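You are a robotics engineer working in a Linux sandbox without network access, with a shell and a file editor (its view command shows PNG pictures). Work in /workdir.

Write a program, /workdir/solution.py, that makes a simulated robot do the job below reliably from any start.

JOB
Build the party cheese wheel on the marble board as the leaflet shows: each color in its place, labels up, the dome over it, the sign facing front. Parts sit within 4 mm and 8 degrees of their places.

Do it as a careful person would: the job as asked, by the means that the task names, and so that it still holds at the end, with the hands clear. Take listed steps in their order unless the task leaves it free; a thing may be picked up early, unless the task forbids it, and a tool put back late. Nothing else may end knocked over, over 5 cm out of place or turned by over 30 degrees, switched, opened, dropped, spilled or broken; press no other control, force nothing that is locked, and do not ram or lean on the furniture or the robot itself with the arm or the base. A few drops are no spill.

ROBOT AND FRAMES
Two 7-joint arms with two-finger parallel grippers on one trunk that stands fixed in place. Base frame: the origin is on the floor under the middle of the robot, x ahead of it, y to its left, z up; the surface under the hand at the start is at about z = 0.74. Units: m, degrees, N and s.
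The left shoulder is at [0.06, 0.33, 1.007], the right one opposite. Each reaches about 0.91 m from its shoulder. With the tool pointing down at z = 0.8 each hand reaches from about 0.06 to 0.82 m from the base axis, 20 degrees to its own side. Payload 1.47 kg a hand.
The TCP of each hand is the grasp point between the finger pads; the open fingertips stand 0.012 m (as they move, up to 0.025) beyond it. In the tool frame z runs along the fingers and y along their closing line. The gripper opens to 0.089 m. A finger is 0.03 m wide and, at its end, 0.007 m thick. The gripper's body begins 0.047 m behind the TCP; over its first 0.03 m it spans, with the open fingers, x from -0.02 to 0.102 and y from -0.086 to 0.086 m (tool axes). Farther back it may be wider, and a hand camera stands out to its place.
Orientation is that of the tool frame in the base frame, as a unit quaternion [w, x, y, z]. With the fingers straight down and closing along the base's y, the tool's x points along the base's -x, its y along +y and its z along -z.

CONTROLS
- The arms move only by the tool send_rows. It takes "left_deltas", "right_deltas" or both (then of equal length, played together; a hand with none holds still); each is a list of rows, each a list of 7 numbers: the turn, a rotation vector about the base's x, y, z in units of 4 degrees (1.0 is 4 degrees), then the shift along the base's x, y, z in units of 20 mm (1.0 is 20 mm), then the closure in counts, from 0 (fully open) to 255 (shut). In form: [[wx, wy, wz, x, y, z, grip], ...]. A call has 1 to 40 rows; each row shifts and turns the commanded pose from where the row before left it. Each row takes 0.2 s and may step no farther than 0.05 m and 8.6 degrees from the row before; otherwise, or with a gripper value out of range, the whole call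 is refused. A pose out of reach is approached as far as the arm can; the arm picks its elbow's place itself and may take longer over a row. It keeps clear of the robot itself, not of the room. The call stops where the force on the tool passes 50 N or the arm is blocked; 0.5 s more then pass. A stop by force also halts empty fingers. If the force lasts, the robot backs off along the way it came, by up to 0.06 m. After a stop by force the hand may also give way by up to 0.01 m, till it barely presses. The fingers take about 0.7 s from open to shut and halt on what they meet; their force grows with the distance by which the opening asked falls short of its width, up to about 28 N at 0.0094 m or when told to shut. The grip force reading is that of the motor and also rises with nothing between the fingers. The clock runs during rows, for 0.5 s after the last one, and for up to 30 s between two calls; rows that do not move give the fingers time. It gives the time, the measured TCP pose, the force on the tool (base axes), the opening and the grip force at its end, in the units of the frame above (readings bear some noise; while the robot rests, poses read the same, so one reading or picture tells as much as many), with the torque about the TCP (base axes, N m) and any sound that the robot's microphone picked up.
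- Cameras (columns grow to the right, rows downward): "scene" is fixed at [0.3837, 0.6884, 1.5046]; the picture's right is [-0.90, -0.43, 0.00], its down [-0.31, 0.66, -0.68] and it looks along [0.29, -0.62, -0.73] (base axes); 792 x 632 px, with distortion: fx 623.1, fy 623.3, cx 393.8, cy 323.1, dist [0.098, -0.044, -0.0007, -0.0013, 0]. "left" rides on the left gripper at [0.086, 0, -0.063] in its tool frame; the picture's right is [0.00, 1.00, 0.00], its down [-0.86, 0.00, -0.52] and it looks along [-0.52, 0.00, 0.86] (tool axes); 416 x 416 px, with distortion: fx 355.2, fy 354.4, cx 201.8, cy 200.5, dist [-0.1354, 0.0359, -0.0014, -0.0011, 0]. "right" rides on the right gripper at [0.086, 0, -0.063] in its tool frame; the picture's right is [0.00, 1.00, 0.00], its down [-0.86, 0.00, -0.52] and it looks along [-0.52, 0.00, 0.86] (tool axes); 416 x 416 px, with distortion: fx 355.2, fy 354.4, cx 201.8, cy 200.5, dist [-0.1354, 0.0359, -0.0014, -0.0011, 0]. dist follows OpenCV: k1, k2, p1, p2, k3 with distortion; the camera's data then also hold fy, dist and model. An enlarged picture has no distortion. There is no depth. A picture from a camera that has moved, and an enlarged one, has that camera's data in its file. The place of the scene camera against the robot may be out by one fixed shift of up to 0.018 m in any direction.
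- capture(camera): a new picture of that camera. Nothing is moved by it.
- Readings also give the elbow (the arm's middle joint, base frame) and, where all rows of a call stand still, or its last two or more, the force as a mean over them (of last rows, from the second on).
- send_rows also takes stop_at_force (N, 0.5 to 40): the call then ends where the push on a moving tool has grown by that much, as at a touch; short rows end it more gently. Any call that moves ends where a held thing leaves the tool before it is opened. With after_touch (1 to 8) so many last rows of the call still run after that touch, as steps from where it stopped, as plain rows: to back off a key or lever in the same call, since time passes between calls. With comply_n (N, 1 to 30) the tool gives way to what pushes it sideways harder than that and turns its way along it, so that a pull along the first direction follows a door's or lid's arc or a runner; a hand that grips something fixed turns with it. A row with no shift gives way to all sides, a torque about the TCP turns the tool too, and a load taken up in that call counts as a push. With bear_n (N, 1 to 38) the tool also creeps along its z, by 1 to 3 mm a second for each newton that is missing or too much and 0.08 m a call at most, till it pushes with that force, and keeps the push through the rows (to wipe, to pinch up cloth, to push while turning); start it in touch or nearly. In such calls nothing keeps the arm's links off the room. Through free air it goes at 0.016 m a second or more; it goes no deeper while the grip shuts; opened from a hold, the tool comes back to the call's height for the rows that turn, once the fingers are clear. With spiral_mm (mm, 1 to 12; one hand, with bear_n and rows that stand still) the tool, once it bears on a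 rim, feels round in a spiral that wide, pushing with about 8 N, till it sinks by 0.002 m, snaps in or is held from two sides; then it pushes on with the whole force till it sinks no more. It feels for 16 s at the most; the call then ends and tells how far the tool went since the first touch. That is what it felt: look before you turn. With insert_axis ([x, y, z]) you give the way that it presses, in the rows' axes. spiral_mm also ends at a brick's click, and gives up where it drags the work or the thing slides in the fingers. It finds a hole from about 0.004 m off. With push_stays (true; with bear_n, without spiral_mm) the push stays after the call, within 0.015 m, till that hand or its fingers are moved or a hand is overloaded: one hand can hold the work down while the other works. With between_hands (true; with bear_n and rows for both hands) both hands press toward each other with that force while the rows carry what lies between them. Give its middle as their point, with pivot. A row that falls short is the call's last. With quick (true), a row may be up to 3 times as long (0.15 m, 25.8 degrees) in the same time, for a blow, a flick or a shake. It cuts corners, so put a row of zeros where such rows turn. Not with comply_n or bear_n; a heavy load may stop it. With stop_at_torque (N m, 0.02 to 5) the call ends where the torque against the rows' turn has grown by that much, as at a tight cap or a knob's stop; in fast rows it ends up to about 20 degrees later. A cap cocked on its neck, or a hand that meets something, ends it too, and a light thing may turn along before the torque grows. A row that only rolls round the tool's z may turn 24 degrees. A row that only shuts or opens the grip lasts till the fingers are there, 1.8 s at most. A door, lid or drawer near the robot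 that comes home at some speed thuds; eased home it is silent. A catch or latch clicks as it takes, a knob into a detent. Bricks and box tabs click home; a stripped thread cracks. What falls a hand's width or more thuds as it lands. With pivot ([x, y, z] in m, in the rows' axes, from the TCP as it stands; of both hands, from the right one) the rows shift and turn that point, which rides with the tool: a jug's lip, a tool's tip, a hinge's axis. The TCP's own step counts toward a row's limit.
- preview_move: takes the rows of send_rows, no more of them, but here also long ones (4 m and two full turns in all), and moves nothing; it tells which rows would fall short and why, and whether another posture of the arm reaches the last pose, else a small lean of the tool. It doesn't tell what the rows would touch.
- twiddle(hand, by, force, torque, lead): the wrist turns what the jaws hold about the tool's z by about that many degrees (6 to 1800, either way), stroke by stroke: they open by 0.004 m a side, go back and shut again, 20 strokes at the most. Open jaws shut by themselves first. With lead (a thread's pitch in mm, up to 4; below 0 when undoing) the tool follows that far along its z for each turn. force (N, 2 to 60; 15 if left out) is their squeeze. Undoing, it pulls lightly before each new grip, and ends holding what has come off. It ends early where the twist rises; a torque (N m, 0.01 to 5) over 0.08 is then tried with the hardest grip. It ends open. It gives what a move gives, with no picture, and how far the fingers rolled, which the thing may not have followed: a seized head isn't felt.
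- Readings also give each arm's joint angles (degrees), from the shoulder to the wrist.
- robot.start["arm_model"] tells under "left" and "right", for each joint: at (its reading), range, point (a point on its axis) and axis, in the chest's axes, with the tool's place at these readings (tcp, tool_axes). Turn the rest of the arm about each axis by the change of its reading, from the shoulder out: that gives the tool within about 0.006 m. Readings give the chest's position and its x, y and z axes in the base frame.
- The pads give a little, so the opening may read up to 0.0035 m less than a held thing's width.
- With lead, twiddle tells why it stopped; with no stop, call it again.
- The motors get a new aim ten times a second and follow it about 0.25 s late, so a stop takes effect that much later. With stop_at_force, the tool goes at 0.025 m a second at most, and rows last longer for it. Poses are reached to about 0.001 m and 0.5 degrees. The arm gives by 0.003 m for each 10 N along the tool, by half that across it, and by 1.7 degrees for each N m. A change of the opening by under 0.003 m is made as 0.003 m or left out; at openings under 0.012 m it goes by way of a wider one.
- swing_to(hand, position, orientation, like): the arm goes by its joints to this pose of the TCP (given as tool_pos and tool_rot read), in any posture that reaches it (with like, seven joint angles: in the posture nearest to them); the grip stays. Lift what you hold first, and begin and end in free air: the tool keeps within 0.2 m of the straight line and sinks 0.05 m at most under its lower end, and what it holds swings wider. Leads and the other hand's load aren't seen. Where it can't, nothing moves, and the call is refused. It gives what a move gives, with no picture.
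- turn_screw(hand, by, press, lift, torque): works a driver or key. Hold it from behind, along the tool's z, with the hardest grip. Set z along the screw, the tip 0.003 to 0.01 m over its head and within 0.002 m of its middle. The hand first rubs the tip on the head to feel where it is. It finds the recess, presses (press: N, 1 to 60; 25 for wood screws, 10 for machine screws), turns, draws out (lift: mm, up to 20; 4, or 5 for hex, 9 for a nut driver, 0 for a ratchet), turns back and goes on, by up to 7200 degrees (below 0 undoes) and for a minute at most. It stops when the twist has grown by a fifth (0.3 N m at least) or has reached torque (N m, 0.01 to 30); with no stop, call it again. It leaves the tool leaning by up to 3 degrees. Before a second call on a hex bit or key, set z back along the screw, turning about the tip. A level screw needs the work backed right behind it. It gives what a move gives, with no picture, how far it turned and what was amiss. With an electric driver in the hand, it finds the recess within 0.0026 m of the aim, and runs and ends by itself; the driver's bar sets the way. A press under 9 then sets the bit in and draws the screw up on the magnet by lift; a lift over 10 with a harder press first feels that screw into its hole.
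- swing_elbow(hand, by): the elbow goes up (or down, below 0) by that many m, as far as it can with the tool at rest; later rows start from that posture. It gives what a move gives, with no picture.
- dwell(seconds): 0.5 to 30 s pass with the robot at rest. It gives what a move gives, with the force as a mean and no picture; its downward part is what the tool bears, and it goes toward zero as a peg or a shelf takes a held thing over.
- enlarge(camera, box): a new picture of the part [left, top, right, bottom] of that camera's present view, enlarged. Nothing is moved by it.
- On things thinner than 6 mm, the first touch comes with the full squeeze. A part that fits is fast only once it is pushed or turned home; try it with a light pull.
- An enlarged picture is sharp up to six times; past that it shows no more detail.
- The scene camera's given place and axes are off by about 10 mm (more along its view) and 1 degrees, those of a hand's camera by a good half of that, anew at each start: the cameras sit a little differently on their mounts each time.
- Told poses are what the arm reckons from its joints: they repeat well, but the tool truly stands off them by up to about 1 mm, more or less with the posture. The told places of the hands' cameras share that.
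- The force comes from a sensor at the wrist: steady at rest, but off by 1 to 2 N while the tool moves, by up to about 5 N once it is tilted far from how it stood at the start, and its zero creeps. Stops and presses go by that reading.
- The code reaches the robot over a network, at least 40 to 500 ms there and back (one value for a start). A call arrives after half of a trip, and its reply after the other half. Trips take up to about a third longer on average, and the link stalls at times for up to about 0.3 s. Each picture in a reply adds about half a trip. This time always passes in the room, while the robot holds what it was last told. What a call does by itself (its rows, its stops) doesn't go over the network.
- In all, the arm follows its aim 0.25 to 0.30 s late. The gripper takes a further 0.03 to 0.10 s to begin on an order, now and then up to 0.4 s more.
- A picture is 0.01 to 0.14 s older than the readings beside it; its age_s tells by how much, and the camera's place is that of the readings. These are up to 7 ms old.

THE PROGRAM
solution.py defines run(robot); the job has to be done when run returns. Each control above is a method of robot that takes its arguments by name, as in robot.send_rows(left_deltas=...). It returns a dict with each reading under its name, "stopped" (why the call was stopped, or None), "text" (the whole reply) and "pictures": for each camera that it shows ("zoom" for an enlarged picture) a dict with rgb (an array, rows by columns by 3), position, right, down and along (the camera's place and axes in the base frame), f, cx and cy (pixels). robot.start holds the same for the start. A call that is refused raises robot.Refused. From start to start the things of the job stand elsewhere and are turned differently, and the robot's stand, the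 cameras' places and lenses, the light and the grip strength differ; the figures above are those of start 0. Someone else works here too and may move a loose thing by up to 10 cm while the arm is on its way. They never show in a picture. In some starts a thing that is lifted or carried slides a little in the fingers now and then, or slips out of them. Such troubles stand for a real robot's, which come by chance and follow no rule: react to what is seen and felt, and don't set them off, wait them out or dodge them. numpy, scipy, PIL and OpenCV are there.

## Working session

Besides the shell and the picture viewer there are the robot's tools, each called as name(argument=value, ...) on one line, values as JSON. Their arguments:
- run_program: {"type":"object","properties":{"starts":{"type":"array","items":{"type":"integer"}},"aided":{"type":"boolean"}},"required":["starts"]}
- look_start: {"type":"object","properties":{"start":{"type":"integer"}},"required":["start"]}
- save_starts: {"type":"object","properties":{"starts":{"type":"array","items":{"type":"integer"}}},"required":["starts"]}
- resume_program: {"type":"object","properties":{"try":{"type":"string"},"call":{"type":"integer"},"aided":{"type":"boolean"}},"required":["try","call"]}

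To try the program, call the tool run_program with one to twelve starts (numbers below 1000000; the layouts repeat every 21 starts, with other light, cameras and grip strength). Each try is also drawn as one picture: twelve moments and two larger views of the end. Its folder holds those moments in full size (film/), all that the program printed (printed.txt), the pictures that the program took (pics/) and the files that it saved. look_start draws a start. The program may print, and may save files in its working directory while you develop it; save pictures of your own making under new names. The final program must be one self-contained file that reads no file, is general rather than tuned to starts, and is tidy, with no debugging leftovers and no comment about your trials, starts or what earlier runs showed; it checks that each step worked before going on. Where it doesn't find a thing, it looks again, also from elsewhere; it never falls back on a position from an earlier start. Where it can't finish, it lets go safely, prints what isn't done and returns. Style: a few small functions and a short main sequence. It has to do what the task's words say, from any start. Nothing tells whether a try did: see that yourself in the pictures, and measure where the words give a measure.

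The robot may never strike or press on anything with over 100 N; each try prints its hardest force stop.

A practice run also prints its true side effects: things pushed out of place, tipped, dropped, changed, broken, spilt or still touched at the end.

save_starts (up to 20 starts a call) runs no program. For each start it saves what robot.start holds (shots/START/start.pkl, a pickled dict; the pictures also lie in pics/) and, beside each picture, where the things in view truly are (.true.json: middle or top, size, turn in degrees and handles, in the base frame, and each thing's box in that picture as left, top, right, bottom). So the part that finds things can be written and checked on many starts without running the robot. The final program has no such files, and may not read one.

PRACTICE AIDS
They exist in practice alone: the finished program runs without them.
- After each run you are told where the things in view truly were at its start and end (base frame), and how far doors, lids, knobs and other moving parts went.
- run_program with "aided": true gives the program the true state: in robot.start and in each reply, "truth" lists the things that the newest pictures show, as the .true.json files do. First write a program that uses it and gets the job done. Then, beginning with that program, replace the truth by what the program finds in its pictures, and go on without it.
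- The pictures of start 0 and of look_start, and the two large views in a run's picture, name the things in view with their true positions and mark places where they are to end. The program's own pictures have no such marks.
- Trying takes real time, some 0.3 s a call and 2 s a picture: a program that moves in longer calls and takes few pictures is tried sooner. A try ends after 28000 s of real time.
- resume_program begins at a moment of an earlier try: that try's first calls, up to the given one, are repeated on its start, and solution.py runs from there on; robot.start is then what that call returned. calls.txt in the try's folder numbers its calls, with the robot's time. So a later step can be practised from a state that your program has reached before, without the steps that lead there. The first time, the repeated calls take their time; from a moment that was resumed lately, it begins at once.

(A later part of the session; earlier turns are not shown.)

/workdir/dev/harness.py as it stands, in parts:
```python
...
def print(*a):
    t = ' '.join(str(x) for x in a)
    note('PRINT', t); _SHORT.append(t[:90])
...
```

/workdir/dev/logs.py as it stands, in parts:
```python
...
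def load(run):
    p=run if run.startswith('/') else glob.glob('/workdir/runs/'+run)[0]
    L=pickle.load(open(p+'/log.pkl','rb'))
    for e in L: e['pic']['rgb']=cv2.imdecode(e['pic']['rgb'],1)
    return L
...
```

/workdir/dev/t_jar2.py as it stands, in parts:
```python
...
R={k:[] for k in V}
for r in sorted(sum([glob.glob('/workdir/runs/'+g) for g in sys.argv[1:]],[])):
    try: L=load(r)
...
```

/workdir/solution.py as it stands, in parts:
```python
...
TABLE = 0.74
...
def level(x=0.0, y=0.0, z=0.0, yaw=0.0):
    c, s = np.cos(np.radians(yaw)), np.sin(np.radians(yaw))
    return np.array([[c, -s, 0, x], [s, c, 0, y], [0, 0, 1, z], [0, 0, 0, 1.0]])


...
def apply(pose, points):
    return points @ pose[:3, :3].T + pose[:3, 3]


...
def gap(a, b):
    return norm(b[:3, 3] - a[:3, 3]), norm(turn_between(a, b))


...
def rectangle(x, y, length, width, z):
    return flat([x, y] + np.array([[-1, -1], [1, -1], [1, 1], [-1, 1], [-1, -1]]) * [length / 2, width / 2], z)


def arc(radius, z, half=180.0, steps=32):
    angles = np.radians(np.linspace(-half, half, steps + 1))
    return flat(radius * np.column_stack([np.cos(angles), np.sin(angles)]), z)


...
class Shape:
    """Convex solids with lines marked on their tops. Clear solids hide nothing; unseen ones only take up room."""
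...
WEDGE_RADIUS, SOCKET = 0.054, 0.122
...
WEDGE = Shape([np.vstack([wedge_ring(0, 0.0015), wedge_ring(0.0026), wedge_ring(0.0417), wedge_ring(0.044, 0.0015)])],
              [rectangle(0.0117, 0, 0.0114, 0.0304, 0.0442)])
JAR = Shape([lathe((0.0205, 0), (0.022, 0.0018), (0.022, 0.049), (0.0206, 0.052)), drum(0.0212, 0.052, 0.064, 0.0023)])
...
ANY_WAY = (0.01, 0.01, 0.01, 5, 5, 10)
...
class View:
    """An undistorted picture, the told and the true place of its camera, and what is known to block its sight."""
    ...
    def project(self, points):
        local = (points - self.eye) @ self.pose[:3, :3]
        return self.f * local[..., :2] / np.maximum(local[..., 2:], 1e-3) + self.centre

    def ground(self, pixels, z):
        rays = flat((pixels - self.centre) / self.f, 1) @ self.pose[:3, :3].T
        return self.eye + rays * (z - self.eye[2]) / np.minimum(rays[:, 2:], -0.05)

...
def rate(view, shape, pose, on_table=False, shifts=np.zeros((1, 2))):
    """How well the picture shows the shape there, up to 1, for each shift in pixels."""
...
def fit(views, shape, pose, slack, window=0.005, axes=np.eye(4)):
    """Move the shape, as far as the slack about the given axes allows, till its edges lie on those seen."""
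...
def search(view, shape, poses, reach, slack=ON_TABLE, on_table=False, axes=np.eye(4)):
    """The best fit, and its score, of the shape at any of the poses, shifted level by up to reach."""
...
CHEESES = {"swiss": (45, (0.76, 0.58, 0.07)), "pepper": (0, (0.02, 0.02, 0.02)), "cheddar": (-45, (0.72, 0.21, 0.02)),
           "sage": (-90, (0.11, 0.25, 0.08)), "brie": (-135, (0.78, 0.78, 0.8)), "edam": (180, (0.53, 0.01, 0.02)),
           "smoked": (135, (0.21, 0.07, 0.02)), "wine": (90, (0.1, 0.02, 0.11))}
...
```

run_program(starts=[1020,1021,1022,1023,1024,1025,1026,1027,1028,1031,1032,1029])

```text
start 1020: the program ran to its end; ended at 698 s after 478 calls; force stops 0; side effects: none; picture: runs/026_start1020/film.png
truly, at the start (base frame, m): edam cheese piece middle [0.61, -0.423, 0.762], turned -130.0 degrees; brie cheese piece middle [0.527, 0.168, 0.762], turned -148.0 degrees; sage cheese piece middle [0.372, -0.349, 0.762], turned -21.0 degrees; cheddar cheese piece middle [0.52, 0.018, 0.762], turned -81.0 degrees; pepper cheese piece middle [0.625, 0.06, 0.762], turned 132.0 degrees; swiss cheese piece middle [0.694, -0.316, 0.762], turned -86.0 degrees; wine cheese piece middle [0.502, -0.334, 0.762], turned 88.0 degrees; smoked cheese piece middle [0.755, 0.013, 0.762], turned -67.0 degrees; fig jam jar middle [0.778, -0.32, 0.772], turned -20.0 degrees; cheese dome middle [0.776, 0.165, 0.794], turned -87.0 degrees; sign post middle [0.532, -0.525, 0.798], turned 144.0 degrees; wheel price sign middle [0.747, -0.463, 0.779], turned -114.0 degrees; marble board middle [0.618, -0.145, 0.763], turned -90.0 degrees
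truly, at the end (base frame, m): edam cheese piece middle [0.547, -0.145, 0.782], turned -90.0 degrees; brie cheese piece middle [0.562, -0.183, 0.782], turned -45.0 degrees; sage cheese piece middle [0.6, -0.199, 0.782], turned 0.0 degrees; cheddar cheese piece middle [0.64, -0.183, 0.782], turned 45.0 degrees; pepper cheese piece middle [0.655, -0.145, 0.782], turned 90.0 degrees; swiss cheese piece middle [0.639, -0.106, 0.782], turned 135.0 degrees; wine cheese piece middle [0.6, -0.092, 0.782], turned -179.0 degrees; smoked cheese piece middle [0.562, -0.108, 0.782], turned -135.0 degrees; fig jam jar middle [0.601, -0.145, 0.792], turned -88.0 degrees; cheese dome middle [0.601, -0.146, 0.814], turned -87.0 degrees; sign post middle [0.722, -0.145, 0.822], turned -90.0 degrees; wheel price sign middle [0.721, -0.144, 0.897], turned -90.0 degrees
The party wheel is built.

start 1021: the program ran to its end; ended at 637 s after 479 calls; force stops 0; side effects: none; picture: runs/026_start1021/film.png
truly, at the start (base frame, m): edam cheese piece middle [0.527, -0.362, 0.762], turned -85.0 degrees; brie cheese piece middle [0.399, -0.073, 0.762], turned -173.0 degrees; sage cheese piece middle [0.554, -0.485, 0.762], turned -150.0 degrees; cheddar cheese piece middle [0.408, 0.163, 0.762], turned -30.0 degrees; pepper cheese piece middle [0.459, 0.072, 0.762], turned 180.0 degrees; swiss cheese piece middle [0.632, -0.297, 0.762], turned -45.0 degrees; wine cheese piece middle [0.438, -0.272, 0.762], turned -159.0 degrees; smoked cheese piece middle [0.67, 0.091, 0.762], turned 23.0 degrees; fig jam jar middle [0.727, -0.26, 0.772], turned -58.0 degrees; cheese dome middle [0.847, 0.23, 0.794], turned -147.0 degrees; sign post middle [0.648,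 -0.377, 0.798], turned -94.0 degrees; wheel price sign middle [0.761, -0.471, 0.779], turned -79.0 degrees; marble board middle [0.618, -0.095, 0.763], turned -90.0 degrees
truly, at the end (base frame, m): brie cheese piece middle [0.562, -0.133, 0.782], turned -45.0 degrees; cheddar cheese piece middle [0.639, -0.133, 0.782], turned 45.0 degrees; pepper cheese piece middle [0.654, -0.095, 0.782], turned 90.0 degrees; swiss cheese piece middle [0.638, -0.056, 0.782], turned 135.0 degrees; smoked cheese piece middle [0.562, -0.057, 0.782], turned -135.0 degrees; fig jam jar middle [0.601, -0.095, 0.792], turned -89.0 degrees; cheese dome middle [0.601, -0.096, 0.814], turned 159.0 degrees; sign post middle [0.722, -0.095, 0.822], turned -90.0 degrees; wheel price sign middle [0.721, -0.095, 0.897], turned -90.0 degrees
The party wheel is built.

start 1022: the program ran to its end; ended at 777 s after 584 calls; force stops 0; side effects: none; picture: runs/026_start1022/film.png
truly, at the start (base frame, m): edam cheese piece middle [0.614, -0.356, 0.762], turned 29.0 degrees; brie cheese piece middle [0.535, 0.172, 0.762], turned 69.0 degrees; sage cheese piece middle [0.865, -0.405, 0.762], turned -60.0 degrees; cheddar cheese piece middle [0.683, 0.243, 0.762], turned -86.0 degrees; pepper cheese piece middle [0.442, 0.301, 0.762], turned 13.0 degrees; swiss cheese piece middle [0.695, -0.224, 0.762], turned -32.0 degrees; wine cheese piece middle [0.485, -0.003, 0.762], turned 166.0 degrees; smoked cheese piece middle [0.651, 0.127, 0.762], turned 56.0 degrees; fig jam jar middle [0.572, -0.259, 0.772], turned 51.0 degrees; cheese dome middle [0.831, 0.271, 0.794], turned -94.0 degrees; sign post middle [0.682, -0.312, 0.798], turned -83.0 degrees; wheel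 price sign middle [0.779, -0.391, 0.779], turned -86.0 degrees; marble board middle [0.668, -0.045, 0.763], turned -90.0 degrees
truly, at the end (base frame, m): edam cheese piece middle [0.597, -0.045, 0.782], turned -90.0 degrees; brie cheese piece middle [0.612, -0.083, 0.782], turned -45.0 degrees; sage cheese piece middle [0.651, -0.099, 0.782], turned 0.0 degrees; cheddar cheese piece middle [0.689, -0.083, 0.782], turned 45.0 degrees; pepper cheese piece middle [0.705, -0.044, 0.782], turned 90.0 degrees; swiss cheese piece middle [0.689, -0.006, 0.782], turned 135.0 degrees; wine cheese piece middle [0.65, 0.009, 0.782], turned -179.0 degrees; smoked cheese piece middle [0.612, -0.006, 0.782], turned -135.0 degrees; fig jam jar middle [0.651, -0.045, 0.792], turned -90.0 degrees; cheese dome middle [0.651, -0.044, 0.814], turned -91.0 degrees; sign post middle [0.772, -0.045, 0.822], turned -90.0 degrees; wheel price sign middle [0.771, -0.045, 0.897], turned -90.0 degrees
dome: it is no longer where it was
The party wheel is built.

start 1023: the program ran to its end; ended at 688 s after 497 calls; force stops 0; side effects: none; picture: runs/026_start1023/film.png
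truly, at the start (base frame, m): edam cheese piece middle [0.578, -0.235, 0.762], turned 15.0 degrees; brie cheese piece middle [0.541, 0.176, 0.762], turned -155.0 degrees; sage cheese piece middle [0.514, -0.37, 0.762], turned -60.0 degrees; cheddar cheese piece middle [0.634, 0.173, 0.762], turned 109.0 degrees; pepper cheese piece middle [0.395, 0.096, 0.762], turned 161.0 degrees; swiss cheese piece middle [0.334, -0.17, 0.762], turned 8.0 degrees; wine cheese piece middle [0.491, -0.161, 0.762], turned 114.0 degrees; smoked cheese piece middle [0.537, 0.281, 0.762], turned 147.0 degrees; fig jam jar middle [0.662, -0.417, 0.772], turned 161.0 degrees; cheese dome middle [0.821, 0.292, 0.794], turned -93.0 degrees; sign post middle [0.667, -0.288, 0.798], turned 0.0 degrees; wheel price sign middle [0.74, -0.331, 0.779], turned -91.0 degrees; marble board middle [0.618, 0.005, 0.763], turned -90.0 degrees; sign block middle [0.74, -0.307, 0.751], turned -91.0 degrees
truly, at the end (base frame, m): edam cheese piece middle [0.546, 0.006, 0.782], turned -90.0 degrees; brie cheese piece middle [0.561, -0.033, 0.782], turned -45.0 degrees; sage cheese piece middle [0.6, -0.048, 0.782], turned 0.0 degrees; cheddar cheese piece middle [0.639, -0.033, 0.782], turned 45.0 degrees; pepper cheese piece middle [0.654, 0.006, 0.782], turned 90.0 degrees; swiss cheese piece middle [0.637, 0.043, 0.782], turned 135.0 degrees; wine cheese piece middle [0.599, 0.06, 0.782], turned -180.0 degrees; smoked cheese piece middle [0.562, 0.043, 0.782], turned -135.0 degrees; fig jam jar middle [0.601, 0.005, 0.792], turned -91.0 degrees; cheese dome middle [0.601, 0.006, 0.814], turned -81.0 degrees; sign post middle [0.722, 0.006, 0.822], turned 90.0 degrees; wheel price sign middle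 [0.721, 0.005, 0.897], turned -90.0 degrees
The party wheel is built.

start 1024: the program ran to its end; ended at 819 s after 506 calls; force stops 0; side effects: none; picture: runs/026_start1024/film.png
truly, at the start (base frame, m): edam cheese piece middle [0.464, -0.345, 0.762], turned -58.0 degrees; brie cheese piece middle [0.577, 0.252, 0.762], turned -175.0 degrees; sage cheese piece middle [0.75, -0.243, 0.762], turned 8.0 degrees; cheddar cheese piece middle [0.63, 0.164, 0.762], turned -69.0 degrees; pepper cheese piece middle [0.469, -0.1, 0.762], turned 142.0 degrees; swiss cheese piece middle [0.577, -0.315, 0.762], turned -161.0 degrees; wine cheese piece middle [0.452, -0.249, 0.762], turned 57.0 degrees; smoked cheese piece middle [0.487, 0.083, 0.762], turned -7.0 degrees; fig jam jar middle [0.887, -0.385, 0.772], turned -24.0 degrees; cheese dome middle [0.847, 0.353, 0.794], turned -63.0 degrees; sign post middle [0.617, -0.219, 0.798], turned 165.0 degrees; wheel price sign middle [0.761, -0.388, 0.779], turned -82.0 degrees
truly, at the end (base frame, m): brie cheese piece middle [0.611, -0.083, 0.782], turned -45.0 degrees; sage cheese piece middle [0.651, -0.099, 0.782], turned 0.0 degrees; cheddar cheese piece middle [0.688, -0.084, 0.782], turned 45.0 degrees; pepper cheese piece middle [0.704, -0.044, 0.782], turned 90.0 degrees; swiss cheese piece middle [0.689, -0.006, 0.782], turned 135.0 degrees; smoked cheese piece middle [0.612, -0.007, 0.782], turned -135.0 degrees; fig jam jar middle [0.651, -0.045, 0.792], turned -89.0 degrees; cheese dome middle [0.652, -0.045, 0.814], turned -66.0 degrees; sign post middle [0.772, -0.045, 0.822], turned -90.0 degrees; wheel price sign middle [0.771, -0.045, 0.897], turned -90.0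 degrees
The party wheel is built.

start 1025: the program ran to its end; ended at 789 s after 519 calls; force stops 0; side effects: none; picture: runs/026_start1025/film.png
truly, at the start (base frame, m): edam cheese piece middle [0.7, -0.173, 0.762], turned 34.0 degrees; brie cheese piece middle [0.688, 0.262, 0.762], turned -81.0 degrees; sage cheese piece middle [0.457, -0.187, 0.762], turned 77.0 degrees; cheddar cheese piece middle [0.587, 0.351, 0.762], turned -6.0 degrees; pepper cheese piece middle [0.632, 0.162, 0.762], turned 172.0 degrees; swiss cheese piece middle [0.554, -0.172, 0.762], turned 100.0 degrees; wine cheese piece middle [0.531, -0.291, 0.762], turned -120.0 degrees; smoked cheese piece middle [0.367, 0.138, 0.762], turned -29.0 degrees; fig jam jar middle [0.791, -0.357, 0.772], turned -82.0 degrees; cheese dome middle [0.833, 0.319, 0.794], turned -90.0 degrees; sign post middle [0.632, -0.303, 0.798], turned -172.0 degrees; wheel price sign middle [0.697, -0.335, 0.779], turned -91.0 degrees; marble board middle [0.618, 0.005, 0.763], turned -90.0 degrees; sign block middle [0.696, -0.311, 0.751], turned -91.0 degrees
truly, at the end (base frame, m): edam cheese piece middle [0.547, 0.005, 0.782], turned -90.0 degrees; brie cheese piece middle [0.562, -0.033, 0.782], turned -45.0 degrees; sage cheese piece middle [0.601, -0.049, 0.782], turned 0.0 degrees; cheddar cheese piece middle [0.639, -0.033, 0.782], turned 45.0 degrees; pepper cheese piece middle [0.654, 0.004, 0.782], turned 90.0 degrees; swiss cheese piece middle [0.639, 0.043, 0.782], turned 135.0 degrees; wine cheese piece middle [0.6, 0.059, 0.782], turned 179.0 degrees; smoked cheese piece middle [0.562, 0.043, 0.782], turned -135.0 degrees; fig jam jar middle [0.601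, 0.006, 0.792], turned -89.0 degrees; cheese dome middle [0.601, 0.004, 0.814], turned -91.0 degrees; sign post middle [0.722, 0.005, 0.822], turned -90.0 degrees; wheel price sign middle [0.72, 0.006, 0.897], turned -90.0 degrees; sign block middle [0.696, -0.311, 0.751], turned -91.0 degrees
wine: it is no longer where it was
The party wheel is built.

start 1026: the program ran to its end; ended at 758 s after 534 calls; force stops 0; side effects: none; picture: runs/026_start1026/film.png
truly, at the start (base frame, m): edam cheese piece middle [0.709, -0.366, 0.762], turned 48.0 degrees; brie cheese piece middle [0.656, 0.171, 0.762], turned -64.0 degrees; sage cheese piece middle [0.578, -0.346, 0.762], turned -39.0 degrees; cheddar cheese piece middle [0.439, 0.303, 0.762], turned 53.0 degrees; pepper cheese piece middle [0.555, 0.197, 0.762], turned -69.0 degrees; swiss cheese piece middle [0.512, -0.203, 0.762], turned -23.0 degrees; wine cheese piece middle [0.485, 0.006, 0.762], turned 124.0 degrees; smoked cheese piece middle [0.591, 0.291, 0.762], turned -98.0 degrees; fig jam jar middle [0.421, -0.229, 0.772], turned -119.0 degrees; cheese dome middle [0.786, 0.357, 0.794], turned -101.0 degrees; sign post middle [0.695, -0.457, 0.798], turned -21.0 degrees; wheel price sign middle [0.694, -0.224, 0.779], turned -69.0 degrees; sign block middle [0.684, -0.202, 0.751], turned -69.0 degrees; marble board middle [0.668, 0.005, 0.763], turned -90.0 degrees
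truly, at the end (base frame, m): brie cheese piece middle [0.612, -0.033, 0.782], turned -45.0 degrees; sage cheese piece middle [0.65, -0.048, 0.782], turned 0.0 degrees; cheddar cheese piece middle [0.688, -0.032, 0.782], turned 45.0 degrees; pepper cheese piece middle [0.705, 0.004, 0.782], turned 91.0 degrees; swiss cheese piece middle [0.689, 0.044, 0.782], turned 135.0 degrees; wine cheese piece middle [0.65, 0.058, 0.782], turned 180.0 degrees; smoked cheese piece middle [0.612, 0.043, 0.782], turned -135.0 degrees; fig jam jar middle [0.651, 0.005, 0.792], turned -89.0 degrees; cheese dome middle [0.65, 0.005, 0.814], turned 165.0 degrees; sign post middle [0.772, 0.005, 0.822], turned -90.0 degrees; wheel price sign middle [0.77, 0.006, 0.897], turned -90.0 degrees
edam: the hand was stopped as it rose
The party wheel is built.

start 1027: the program ran to its end; ended at 783 s after 517 calls; force stops 0; side effects: none; picture: runs/026_start1027/film.png
truly, at the start (base frame, m): edam cheese piece middle [0.533, -0.287, 0.762], turned 164.0 degrees; brie cheese piece middle [0.628, 0.095, 0.762], turned -84.0 degrees; sage cheese piece middle [0.636, -0.315, 0.762], turned -51.0 degrees; cheddar cheese piece middle [0.491, 0.085, 0.762], turned 31.0 degrees; pepper cheese piece middle [0.615, 0.211, 0.762], turned -66.0 degrees; swiss cheese piece middle [0.638, -0.431, 0.762], turned 102.0 degrees; wine cheese piece middle [0.384, -0.162, 0.762], turned -148.0 degrees; smoked cheese piece middle [0.529, 0.331, 0.762], turned 20.0 degrees; fig jam jar middle [0.779, -0.268, 0.772], turned 126.0 degrees; cheese dome middle [0.813, 0.292, 0.794], turned 20.0 degrees; sign post middle [0.612, -0.503, 0.798], turned 39.0 degrees; wheel price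 sign middle [0.735, -0.42, 0.779], turned -117.0 degrees; marble board middle [0.618, -0.095, 0.763], turned -90.0 degrees
truly, at the end (base frame, m): edam cheese piece middle [0.546, -0.094, 0.782], turned -90.0 degrees; brie cheese piece middle [0.562, -0.133, 0.782], turned -45.0 degrees; cheddar cheese piece middle [0.639, -0.133, 0.782], turned 45.0 degrees; pepper cheese piece middle [0.654, -0.095, 0.782], turned 90.0 degrees; swiss cheese piece middle [0.639, -0.056, 0.782], turned 135.0 degrees; smoked cheese piece middle [0.561, -0.057, 0.782], turned -135.0 degrees; fig jam jar middle [0.601, -0.095, 0.792], turned -90.0 degrees; cheese dome middle [0.6, -0.096, 0.814], turned -49.0 degrees; sign post middle [0.722, -0.094, 0.822], turned 90.0 degrees; wheel price sign middle [0.723, -0.095, 0.897], turned -90.0 degrees
cheddar: it is no longer where it was
The party wheel is built.

start 1028: the program ran to its end; ended at 872 s after 499 calls; force stops 0; side effects: none; picture: runs/026_start1028/film.png
truly, at the start (base frame, m): edam cheese piece middle [0.556, -0.184, 0.762], turned -94.0 degrees; brie cheese piece middle [0.56, 0.176, 0.762], turned 98.0 degrees; sage cheese piece middle [0.418, -0.193, 0.762], turned 121.0 degrees; cheddar cheese piece middle [0.443, 0.003, 0.762], turned 91.0 degrees; pepper cheese piece middle [0.613, 0.277, 0.762], turned -82.0 degrees; swiss cheese piece middle [0.522, -0.285, 0.762], turned 19.0 degrees; wine cheese piece middle [0.549, -0.395, 0.762], turned 3.0 degrees; smoked cheese piece middle [0.442, 0.174, 0.762], turned 136.0 degrees; fig jam jar middle [0.809, -0.395, 0.772], turned -68.0 degrees; cheese dome middle [0.779, 0.317, 0.794], turned -85.0 degrees; sign post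 middle [0.781, -0.07, 0.798], turned -179.0 degrees; wheel price sign middle [0.691, -0.354, 0.779], turned -88.0 degrees; marble board middle [0.618, 0.005, 0.763], turned -90.0 degrees; sign block middle [0.689, -0.33, 0.751], turned -88.0 degrees
truly, at the end (base frame, m): edam cheese piece middle [0.546, 0.005, 0.782], turned -90.0 degrees; brie cheese piece middle [0.563, -0.033, 0.782], turned -45.0 degrees; sage cheese piece middle [0.6, -0.048, 0.782], turned 0.0 degrees; cheddar cheese piece middle [0.638, -0.033, 0.782], turned 45.0 degrees; pepper cheese piece middle [0.654, 0.005, 0.782], turned 90.0 degrees; swiss cheese piece middle [0.639, 0.043, 0.782], turned 135.0 degrees; smoked cheese piece middle [0.562, 0.044, 0.782], turned -135.0 degrees; fig jam jar middle [0.601, 0.006, 0.792], turned -90.0 degrees; cheese dome middle [0.6, 0.005, 0.814], turned -86.0 degrees; sign post middle [0.722, 0.006, 0.822], turned -90.0 degrees; wheel price sign middle [0.721, 0.006, 0.897], turned -90.0 degrees; sign block middle [0.689, -0.33, 0.751], turned -88.0 degrees
The party wheel is built.

start 1031: the program ran to its end; ended at 667 s after 507 calls; force stops 0; side effects: none; picture: runs/026_start1031/film.png
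truly, at the start (base frame, m): edam cheese piece middle [0.533, -0.288, 0.762], turned 150.0 degrees; brie cheese piece middle [0.495, 0.113, 0.762], turned -30.0 degrees; sage cheese piece middle [0.675, -0.22, 0.762], turned 63.0 degrees; cheddar cheese piece middle [0.401, -0.118, 0.762], turned -163.0 degrees; pepper cheese piece middle [0.374, 0.092, 0.762], turned 100.0 degrees; swiss cheese piece middle [0.413, -0.336, 0.762], turned 16.0 degrees; wine cheese piece middle [0.375, -0.21, 0.762], turned -89.0 degrees; smoked cheese piece middle [0.748, 0.129, 0.762], turned -122.0 degrees; fig jam jar middle [0.783, -0.203, 0.772], turned 110.0 degrees; cheese dome middle [0.745, 0.367, 0.794], turned -89.0 degrees; sign post middle [0.595, -0.364, 0.798], turned -74.0 degrees; wheel price sign middle [0.694, -0.429, 0.779], turned -76.0 degrees; marble board middle [0.618, -0.045, 0.763], turned -90.0 degrees; sign block middle [0.687, -0.406, 0.751], turned -76.0 degrees
truly, at the end (base frame, m): brie cheese piece middle [0.562, -0.083, 0.782], turned -45.0 degrees; sage cheese piece middle [0.6, -0.098, 0.782], turned 0.0 degrees; cheddar cheese piece middle [0.638, -0.083, 0.782], turned 45.0 degrees; pepper cheese piece middle [0.653, -0.044, 0.782], turned 90.0 degrees; swiss cheese piece middle [0.638, -0.006, 0.782], turned 135.0 degrees; wine cheese piece middle [0.6, 0.009, 0.782], turned 180.0 degrees; smoked cheese piece middle [0.562, -0.007, 0.782], turned -135.0 degrees; fig jam jar middle [0.6, -0.045, 0.792], turned -87.0 degrees; cheese dome middle [0.601, -0.046, 0.814], turned -91.0 degrees; sign post middle [0.722, -0.045, 0.822], turned -90.0 degrees; wheel price sign middle [0.72, -0.044, 0.897], turned -90.0 degrees; sign block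 middle [0.688, -0.406, 0.751], turned -77.0 degrees
swiss: it is no longer where it was
The party wheel is built.

start 1032: the program ran to its end; ended at 699 s after 510 calls; force stops 0; side effects: none; picture: runs/026_start1032/film.png
truly, at the start (base frame, m): edam cheese piece middle [0.538, -0.366, 0.762], turned -154.0 degrees; brie cheese piece middle [0.418, 0.195, 0.762], turned -113.0 degrees; sage cheese piece middle [0.747, -0.167, 0.762], turned -56.0 degrees; cheddar cheese piece middle [0.529, 0.411, 0.762], turned -50.0 degrees; pepper cheese piece middle [0.423, -0.11, 0.762], turned 61.0 degrees; swiss cheese piece middle [0.548, -0.159, 0.762], turned -166.0 degrees; wine cheese piece middle [0.647, -0.304, 0.762], turned -52.0 degrees; smoked cheese piece middle [0.525, 0.304, 0.762], turned 160.0 degrees; fig jam jar middle [0.8, -0.427, 0.772], turned -147.0 degrees; cheese dome middle [0.7, 0.337, 0.794], turned -91.0 degrees; sign post middle [0.645, -0.467, 0.798], turned 35.0 degrees; wheel price sign middle [0.731, -0.334, 0.779], turned -90.0 degrees; marble board middle [0.618, 0.005, 0.763], turned -90.0 degrees; sign block middle [0.73, -0.31, 0.751], turned -90.0 degrees
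truly, at the end (base frame, m): brie cheese piece middle [0.562, -0.033, 0.782], turned -45.0 degrees; sage cheese piece middle [0.6, -0.049, 0.782], turned 0.0 degrees; cheddar cheese piece middle [0.639, -0.033, 0.782], turned 45.0 degrees; pepper cheese piece middle [0.654, 0.005, 0.782], turned 90.0 degrees; swiss cheese piece middle [0.638, 0.043, 0.782], turned 134.0 degrees; wine cheese piece middle [0.6, 0.058, 0.782], turned 180.0 degrees; smoked cheese piece middle [0.562, 0.043, 0.782], turned -135.0 degrees; fig jam jar middle [0.6, 0.005, 0.792], turned -90.0 degrees; cheese dome middle [0.601, 0.005, 0.814], turned -92.0 degrees; sign post middle [0.722, 0.005, 0.822], turned 90.0 degrees; wheel price sign middle [0.72, 0.005, 0.897], turned -90.0 degrees
The party wheel is built.

start 1029: the program ran to its end; ended at 841 s after 540 calls; force stops 0; side effects: none; picture: runs/026_start1029/film.png
truly, at the start (base frame, m): edam cheese piece middle [0.631, -0.155, 0.762], turned 6.0 degrees; brie cheese piece middle [0.638, 0.314, 0.762], turned 101.0 degrees; sage cheese piece middle [0.467, -0.08, 0.762], turned 45.0 degrees; cheddar cheese piece middle [0.552, 0.412, 0.762], turned -73.0 degrees; pepper cheese piece middle [0.491, 0.215, 0.762], turned 127.0 degrees; swiss cheese piece middle [0.515, -0.24, 0.762], turned -141.0 degrees; wine cheese piece middle [0.663, -0.282, 0.762], turned -113.0 degrees; smoked cheese piece middle [0.715, 0.16, 0.762], turned 162.0 degrees; fig jam jar middle [0.597, -0.366, 0.772], turned -75.0 degrees; cheese dome middle [0.8, 0.36, 0.794], turned -89.0 degrees; sign post middle [0.657, -0.347, 0.798], turned -152.0 degrees; wheel price sign middle [0.781, -0.335, 0.779], turned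 -94.0 degrees; marble board middle [0.668, 0.005, 0.763], turned -90.0 degrees
truly, at the end (base frame, m): edam cheese piece middle [0.596, 0.005, 0.782], turned -90.0 degrees; brie cheese piece middle [0.612, -0.033, 0.782], turned -45.0 degrees; sage cheese piece middle [0.65, -0.048, 0.782], turned 0.0 degrees; cheddar cheese piece middle [0.688, -0.033, 0.782], turned 45.0 degrees; pepper cheese piece middle [0.705, 0.006, 0.782], turned 90.0 degrees; swiss cheese piece middle [0.689, 0.045, 0.782], turned 135.0 degrees; wine cheese piece middle [0.65, 0.059, 0.782], turned 180.0 degrees; smoked cheese piece middle [0.611, 0.044, 0.782], turned -135.0 degrees; fig jam jar middle [0.651, 0.006, 0.792], turned -91.0 degrees; cheese dome middle [0.651, 0.005, 0.814], turned -75.0 degrees; sign post middle [0.772, 0.005, 0.822], turned -90.0 degrees; wheel price sign middle [0.771, 0.005, 0.897], turned -90.0 degrees
The party wheel is built.
```

```bash
cd /workdir; ls runs/026_start1021/pics | tail -30; tail -40 runs/026_start1021/calls.txt | cut -c1-160; cat runs/026_start1021/pics/$(ls runs/026_start1021/pics | grep json | tail -1)
```

```text
462_zoom.json
462_zoom.png
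466_zoom.json
466_zoom.png
470_zoom.json
470_zoom.png
482_zoom.json
482_zoom.png
487_zoom.json
487_zoom.png
490_zoom.json
490_zoom.png
496_zoom.json
496_zoom.png
503_zoom.json
503_zoom.png
510_zoom.json
510_zoom.png
513_zoom.json
513_zoom.png
516_zoom.json
516_zoom.png
520_zoom.json
520_zoom.png
523_zoom.json
523_zoom.png
524_zoom.json
524_zoom.png
525_zoom.json
525_zoom.png
440 587.9 s send_rows
441 591.3 s send_rows
442 591.4 s enlarge
443 592.7 s send_rows
444 593.9 s send_rows
445 595.0 s send_rows
446 596.0 s send_rows
447 597.6 s send_rows
448 597.7 s enlarge
449 600.2 s swing_to
450 601.5 s swing_to
451 602.9 s swing_to
452 603.9 s swing_to
453 605.6 s send_rows
454 605.7 s enlarge
455 607.4 s send_rows
456 608.8 s send_rows
457 610.0 s send_rows
458 612.0 s send_rows
459 613.4 s send_rows
460 615.4 s send_rows
461 615.4 s enlarge
462 618.6 s swing_to
463 619.6 s send_rows
464 619.6 s enlarge
465 622.2 s swing_to
466 623.2 s send_rows
467 623.2 s enlarge
468 626.4 s swing_to
469 627.4 s swing_to
470 628.4 s send_rows
471 628.5 s enlarge
472 630.4 s swing_to
473 631.4 s send_rows
474 631.5 s enlarge
475 631.7 s enlarge
476 631.8 s enlarge
477 634.6 s swing_to
478 635.6 s swing_to
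479 636.6 s send_rows
{"position": [0.5776, -0.1124, 1.1011], "right": [0.7917, -0.607, 0.0691], "down": [-0.5976, -0.7929, -0.119], "along": [0.127, 0.0529, -0.9905], "f": 624.6, "cx": 3.0, "cy": 387.3, "age_s": 0.028}
```

```bash
cd /workdir/dev; cat > t_fin.py <<'EOF'
# measures the wedges against the board in the program's own last picture of the wheel
import sys,glob,json,cv2,numpy as np
sys.path.insert(0,'/workdir')
from solution import *
ims=[]
for r in sorted(sum([glob.glob('/workdir/runs/'+g) for g in sys.argv[1:]],[])):
    f=sorted(glob.glob(r+'/pics/*_zoom.png'),key=lambda p:int(p.split('/')[-1].split('_')[0]))[-3]
    j=json.load(open(f[:-3]+'json')); rgb=cv2.imread(f)[:,:,::-1].copy()
    told=np.eye(4); told[:3,:3]=Rotation.from_matrix(np.array([j['right'],j['down'],j['along']]).T).as_matrix(); told[:3,3]=j['position']
    v=View(dict(j,rgb=rgb),told,np.eye(4),[])
    c=v.ground(v.size[None]/2,TABLE+0.0745)[0]
    one=Shape([apply(level(yaw=a)@level(WEDGE_RADIUS,0,0.02),WEDGE.corners) for a,_ in CHEESES.values()]+[apply(level(z=0.02),JAR.corners)],
              [apply(level(yaw=a)@level(WEDGE_RADIUS,0,0.02),rectangle(0.0117,0,0.0114,0.0304,0.0442)) for a,_ in CHEESES.values()])
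    s,P=max((search(v,one,[level(c[0],c[1],TABLE+dz,y) for y in (0,-2,2)],0.02,ANY_WAY) for dz in (-0.01,0,0.01)),key=lambda t:t[0])
    P=fit([v],one,P,ANY_WAY,0.002)
    out=[]
    for n,(a,_) in CHEESES.items():
        seat=P@level(yaw=a)@level(WEDGE_RADIUS,0,0.02)
        v.screens=[(WEDGE,P@level(yaw=b)@level(WEDGE_RADIUS,0,0.02)) for m,(b,_) in CHEESES.items() if m!=n]+[(JAR,P@level(z=0.02))]
        p=fit([v],WEDGE,seat,(0.01,0.01,0.003,0.5,0.5,10),0.004,P)
        d,ang=gap(seat,p); out.append(f'{n} {d*1000:.1f}/{ang:.1f}')
    print(r[14:],f'{s:.2f}',' '.join(out))
    im=cv2.resize(rgb,(400,400),interpolation=cv2.INTER_AREA)
    up=v.project(apply(P,np.array([[0,0,0.064],[0.05,0,0.064]]))); d=up[1]-up[0]
    im=cv2.warpAffine(im,cv2.getRotationMatrix2D((200,200),np.degrees(np.arctan2(d[1],d[0]))+90,1),(400,400))
    cv2.putText(im,r[18:],(4,18),0,.6,(255,255,0),2); ims.append(im)
ims+=[0*ims[0]]*(-len(ims)%4)
cv2.imwrite('m1.png',np.vstack([np.hstack(ims[k:k+4]) for k in range(0,len(ims),4)])[:,:,::-1])
EOF
python3 t_fin.py '026*'
```

```text
026_start1020 0.59 swiss 1.5/0.5 pepper 1.3/0.4 cheddar 0.7/0.7 sage 1.8/0.8 brie 2.8/1.8 edam 0.8/1.3 smoked 1.5/0.3 wine 1.0/0.5
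026_start1021 0.63 swiss 1.8/0.7 pepper 1.2/0.1 cheddar 1.1/0.6 sage 1.3/1.0 brie 3.0/0.6 edam 1.0/0.6 smoked 0.5/0.7 wine 1.1/0.2
026_start1022 0.62 swiss 2.3/1.4 pepper 1.5/0.2 cheddar 1.6/0.6 sage 0.7/1.4 brie 3.8/0.2 edam 1.4/0.7 smoked 1.1/0.4 wine 0.4/1.1
026_start1023 0.59 swiss 2.0/1.0 pepper 1.4/0.1 cheddar 2.2/0.6 sage 1.1/0.3 brie 5.6/1.0 edam 1.7/0.7 smoked 2.0/0.2 wine 2.0/0.9
026_start1024 0.59 swiss 1.2/1.6 pepper 3.5/0.6 cheddar 2.8/0.6 sage 0.7/0.6 brie 1.8/0.5 edam 0.4/0.4 smoked 1.4/0.3 wine 1.8/1.9
026_start1025 0.59 swiss 0.6/0.4 pepper 0.3/0.6 cheddar 4.5/0.9 sage 2.3/0.4 brie 3.8/1.7 edam 0.6/0.6 smoked 1.4/0.4 wine 7.6/0.4
026_start1026 0.59 swiss 1.0/0.7 pepper 1.1/0.4 cheddar 5.0/0.6 sage 2.6/0.6 brie 1.0/1.5 edam 1.2/0.6 smoked 1.1/0.4 wine 3.5/1.1
026_start1027 0.63 swiss 1.2/1.0 pepper 0.8/0.3 cheddar 1.8/0.8 sage 4.9/0.9 brie 5.5/0.2 edam 0.8/0.3 smoked 4.8/0.8 wine 2.3/0.3
026_start1028 0.63 swiss 0.3/0.3 pepper 1.1/0.5 cheddar 3.3/0.7 sage 2.7/0.3 brie 1.0/0.1 edam 1.1/0.6 smoked 0.4/0.2 wine 0.5/0.5
026_start1029 0.59 swiss 1.4/1.0 pepper 1.6/1.0 cheddar 0.8/0.3 sage 1.3/0.4 brie 1.9/0.3 edam 2.2/0.7 smoked 5.7/3.3 wine 1.0/0.4
026_start1031 0.65 swiss 2.3/0.5 pepper 0.8/0.6 cheddar 0.4/0.5 sage 6.4/1.0 brie 0.5/0.1 edam 0.9/0.1 smoked 1.5/0.4 wine 3.4/0.3
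026_start1032 0.60 swiss 2.5/0.9 pepper 2.4/0.4 cheddar 3.1/0.7 sage 3.8/0.2 brie 2.1/0.5 edam 0.7/0.9 smoked 0.8/1.0 wine 1.9/1.3
```

View /workdir/dev/m1.png

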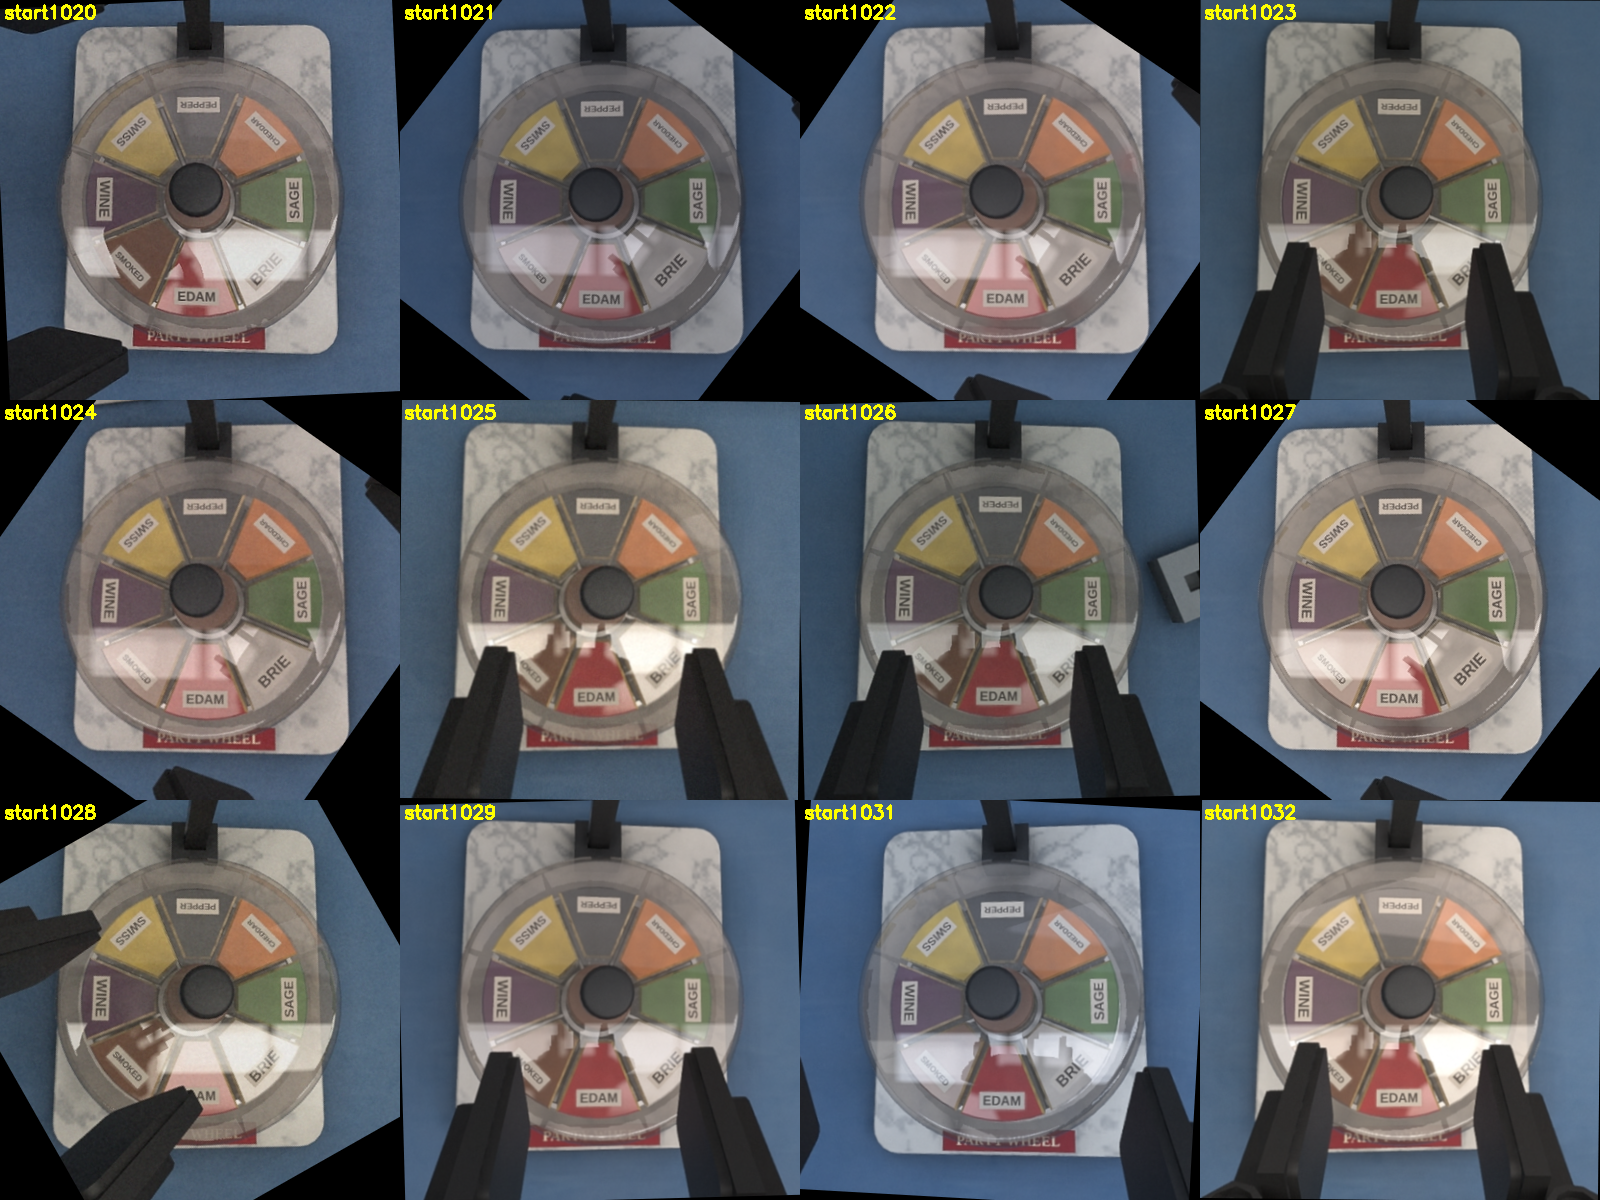

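```bash
cd /workdir/dev; cat > t_fin2.py <<'EOF'
# measures each wedge against the board in the pictures of the review before the dome goes on
import sys,glob,json,cv2,numpy as np
sys.path.insert(0,'/workdir')
from solution import *
def view(f):
    j=json.load(open(f[:-3]+'json')); rgb=cv2.imread(f)[:,:,::-1].copy()
    told=np.eye(4); told[:3,:3]=Rotation.from_matrix(np.array([j['right'],j['down'],j['along']]).T).as_matrix(); told[:3,3]=j['position']
    return View(dict(j,rgb=rgb),told,np.eye(4),[])
S=lambda P,a:P@level(yaw=a)@level(WEDGE_RADIUS,0,0.02)
one=Shape([apply(S(np.eye(4),a),WEDGE.corners) for a,_ in CHEESES.values()]+[apply(level(z=0.02),JAR.corners)],
          [apply(S(np.eye(4),a),rectangle(0.0117,0,0.0114,0.0304,0.0442)) for a,_ in CHEESES.values()]+[arc(0.0845,0.032,steps=64),arc(0.081,0.032,steps=64)])
for r in sorted(sum([glob.glob('/workdir/runs/'+g) for g in sys.argv[1:]],[])):
    fs=sorted(glob.glob(r+'/pics/*_zoom.png'),key=lambda p:int(p.split('/')[-1].split('_')[0]))
    no=[int(p.split('/')[-1].split('_')[0]) for p in fs]
    k=max(i for i in range(len(no)-8) if no[i+8]-no[i]==8)
    vs=[view(f) for f in fs[k:k+9]]
    c=vs[8].ground(vs[8].size[None]/2,TABLE+0.052)[0]
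    best=max(((np.mean([rate(v,one,P)[0] for v in vs]),P) for P in [fit(vs,one,fit(vs,one,level(c[0]+dx,c[1]+dy,TABLE+dz,0),ANY_WAY,0.008),ANY_WAY,0.003) for dz in (-0.008,0,0.008) for dx,dy in ((0,0),(.005,0),(-.005,0),(0,.005),(0,-.005))]),key=lambda t:t[0])
    s,P=best; out=[]
    for v,(n,(a,_)) in zip(vs,CHEESES.items()):
        v.screens=[(WEDGE,S(P,b)) for m,(b,_) in CHEESES.items() if m!=n]+[(JAR,P@level(z=0.02))]
        p=fit([v],WEDGE,S(P,a),(0.01,0.01,0.0003,0.3,0.3,10),0.003,P)
        d,ang=gap(S(P,a),p); out.append(f'{n} {d*1000:.1f}/{ang:.1f}')
    print(r[14:],f'{s:.2f}',' '.join(out),flush=True)
EOF
python3 t_fin2.py '026*'; grep -h -B2 -A6 "" /workdir/runs/026_start1026/printed.txt | head
```

```text
edam: the hand was stopped as it rose
The party wheel is built.Traceback (most recent call last):
  File "/workdir/dev/t_fin2.py", line 15, in <module>
    k=max(i for i in range(len(no)-8) if no[i+8]-no[i]==8)
ValueError: max() iterable argument is empty
```

View /workdir/runs/026_start1026/film.png

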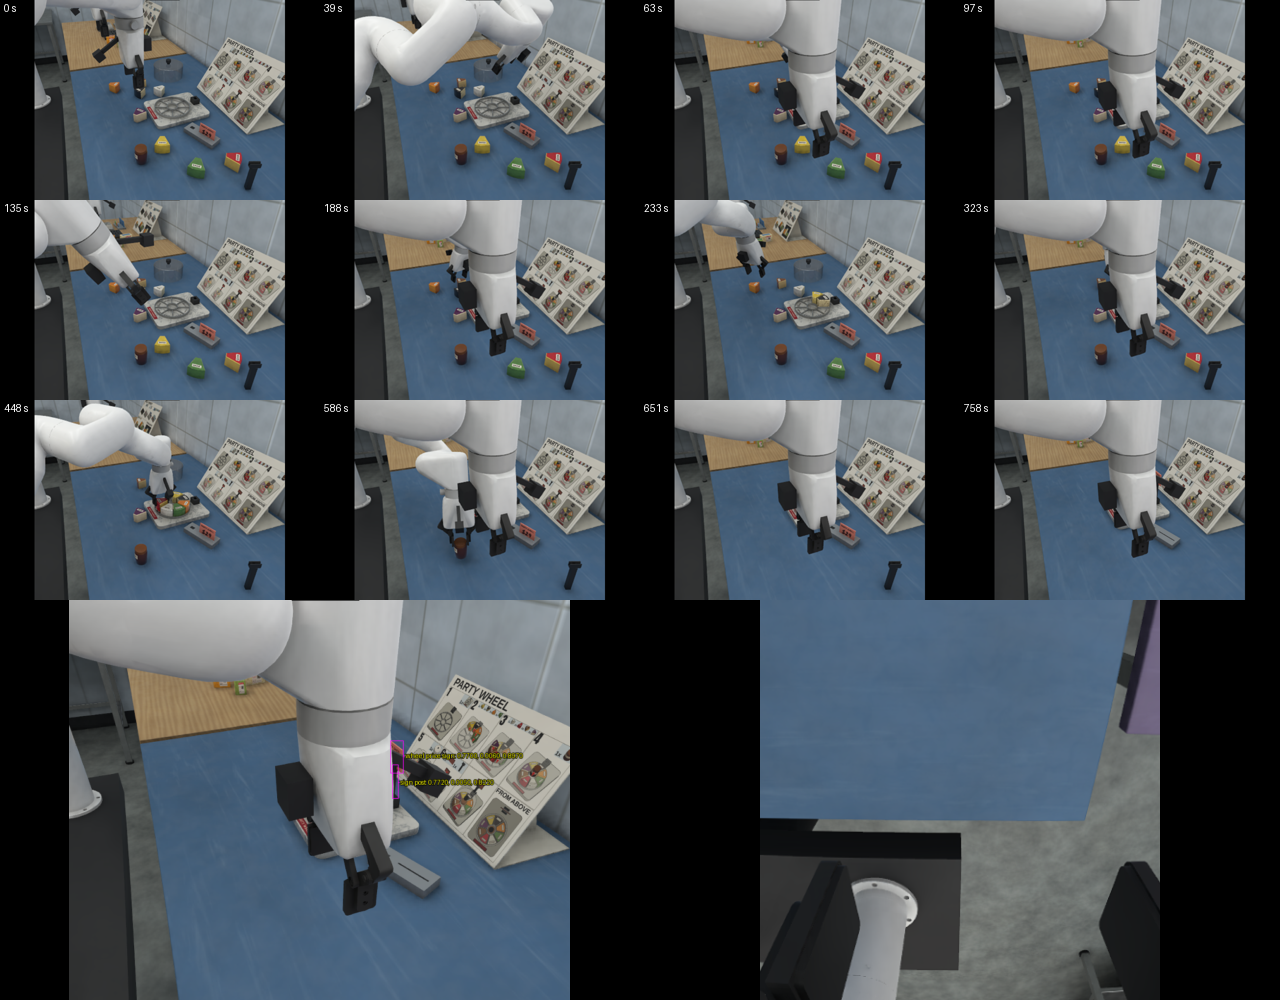

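```bash
cd /workdir; ls runs/026_start1027/pics | grep png | sort -n | tr '\n' ' '; echo; ls runs/026_start1020/pics | grep png | sort -n | tr '\n' ' '
```

```text
000_left.png 000_right.png 000_scene.png 010_zoom.png 015_zoom.png 019_zoom.png 024_zoom.png 029_zoom.png 032_zoom.png 041_zoom.png 044_zoom.png 049_zoom.png 054_zoom.png 058_zoom.png 064_zoom.png 068_zoom.png 069_zoom.png 070_zoom.png 071_zoom.png 077_zoom.png 078_zoom.png 079_zoom.png 086_zoom.png 087_zoom.png 088_zoom.png 093_zoom.png 094_zoom.png 098_zoom.png 099_zoom.png 101_zoom.png 102_zoom.png 103_zoom.png 104_zoom.png 105_zoom.png 109_zoom.png 114_zoom.png 120_zoom.png 124_zoom.png 128_zoom.png 135_zoom.png 144_zoom.png 155_zoom.png 158_zoom.png 165_zoom.png 173_zoom.png 183_zoom.png 193_zoom.png 202_zoom.png 203_zoom.png 207_zoom.png 211_zoom.png 216_zoom.png 219_zoom.png 229_zoom.png 232_zoom.png 236_zoom.png 242_zoom.png 249_zoom.png 256_zoom.png 259_zoom.png 263_zoom.png 268_zoom.png 280_zoom.png 289_zoom.png 292_zoom.png 297_zoom.png 301_zoom.png 308_zoom.png 318_zoom.png 321_zoom.png 326_zoom.png 331_zoom.png 339_zoom.png 348_zoom.png 351_zoom.png 355_zoom.png 361_zoom.png 372_zoom.png 380_zoom.png 383_zoom.png 387_zoom.png 392_zoom.png 404_zoom.png 412_zoom.png 415_zoom.png 419_zoom.png 423_zoom.png 426_zoom.png 431_zoom.png 437_zoom.png 447_zoom.png 451_zoom.png 452_zoom.png 453_zoom.png 454_zoom.png 455_zoom.png 456_zoom.png 457_zoom.png 458_zoom.png 459_zoom.png 467_zoom.png 471_zoom.png 477_zoom.png 484_zoom.png 492_zoom.png 500_zoom.png 503_zoom.png 507_zoom.png 512_zoom.png 520_zoom.png 526_zoom.png 529_zoom.png 535_zoom.png 541_zoom.png 551_zoom.png 554_zoom.png 557_zoom.png 561_zoom.png 564_zoom.png 565_zoom.png 566_zoom.png 
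000_left.png 000_right.png 000_scene.png 010_zoom.png 015_zoom.png 019_zoom.png 024_zoom.png 029_zoom.png 032_zoom.png 042_zoom.png 046_zoom.png 051_zoom.png 056_zoom.png 059_zoom.png 064_zoom.png 068_zoom.png 069_zoom.png 070_zoom.png 071_zoom.png 072_zoom.png 077_zoom.png 079_zoom.png 085_zoom.png 086_zoom.png 087_zoom.png 088_zoom.png 093_zoom.png 094_zoom.png 098_zoom.png 099_zoom.png 100_zoom.png 101_zoom.png 105_zoom.png 110_zoom.png 111_zoom.png 118_zoom.png 122_zoom.png 129_zoom.png 135_zoom.png 146_zoom.png 153_zoom.png 157_zoom.png 163_zoom.png 169_zoom.png 177_zoom.png 183_zoom.png 187_zoom.png 193_zoom.png 199_zoom.png 209_zoom.png 216_zoom.png 219_zoom.png 223_zoom.png 229_zoom.png 236_zoom.png 243_zoom.png 246_zoom.png 253_zoom.png 258_zoom.png 266_zoom.png 273_zoom.png 277_zoom.png 281_zoom.png 286_zoom.png 296_zoom.png 306_zoom.png 309_zoom.png 313_zoom.png 318_zoom.png 329_zoom.png 336_zoom.png 339_zoom.png 343_zoom.png 350_zoom.png 360_zoom.png 368_zoom.png 372_zoom.png 375_zoom.png 379_zoom.png 382_zoom.png 387_zoom.png 394_zoom.png 405_zoom.png 408_zoom.png 409_zoom.png 410_zoom.png 411_zoom.png 412_zoom.png 413_zoom.png 415_zoom.png 416_zoom.png 417_zoom.png 425_zoom.png 428_zoom.png 434_zoom.png 441_zoom.png 450_zoom.png 458_zoom.png 461_zoom.png 465_zoom.png 470_zoom.png 482_zoom.png 487_zoom.png 490_zoom.png 494_zoom.png 500_zoom.png 510_zoom.png 513_zoom.png 516_zoom.png 519_zoom.png 523_zoom.png 524_zoom.png 525_zoom.png 
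```

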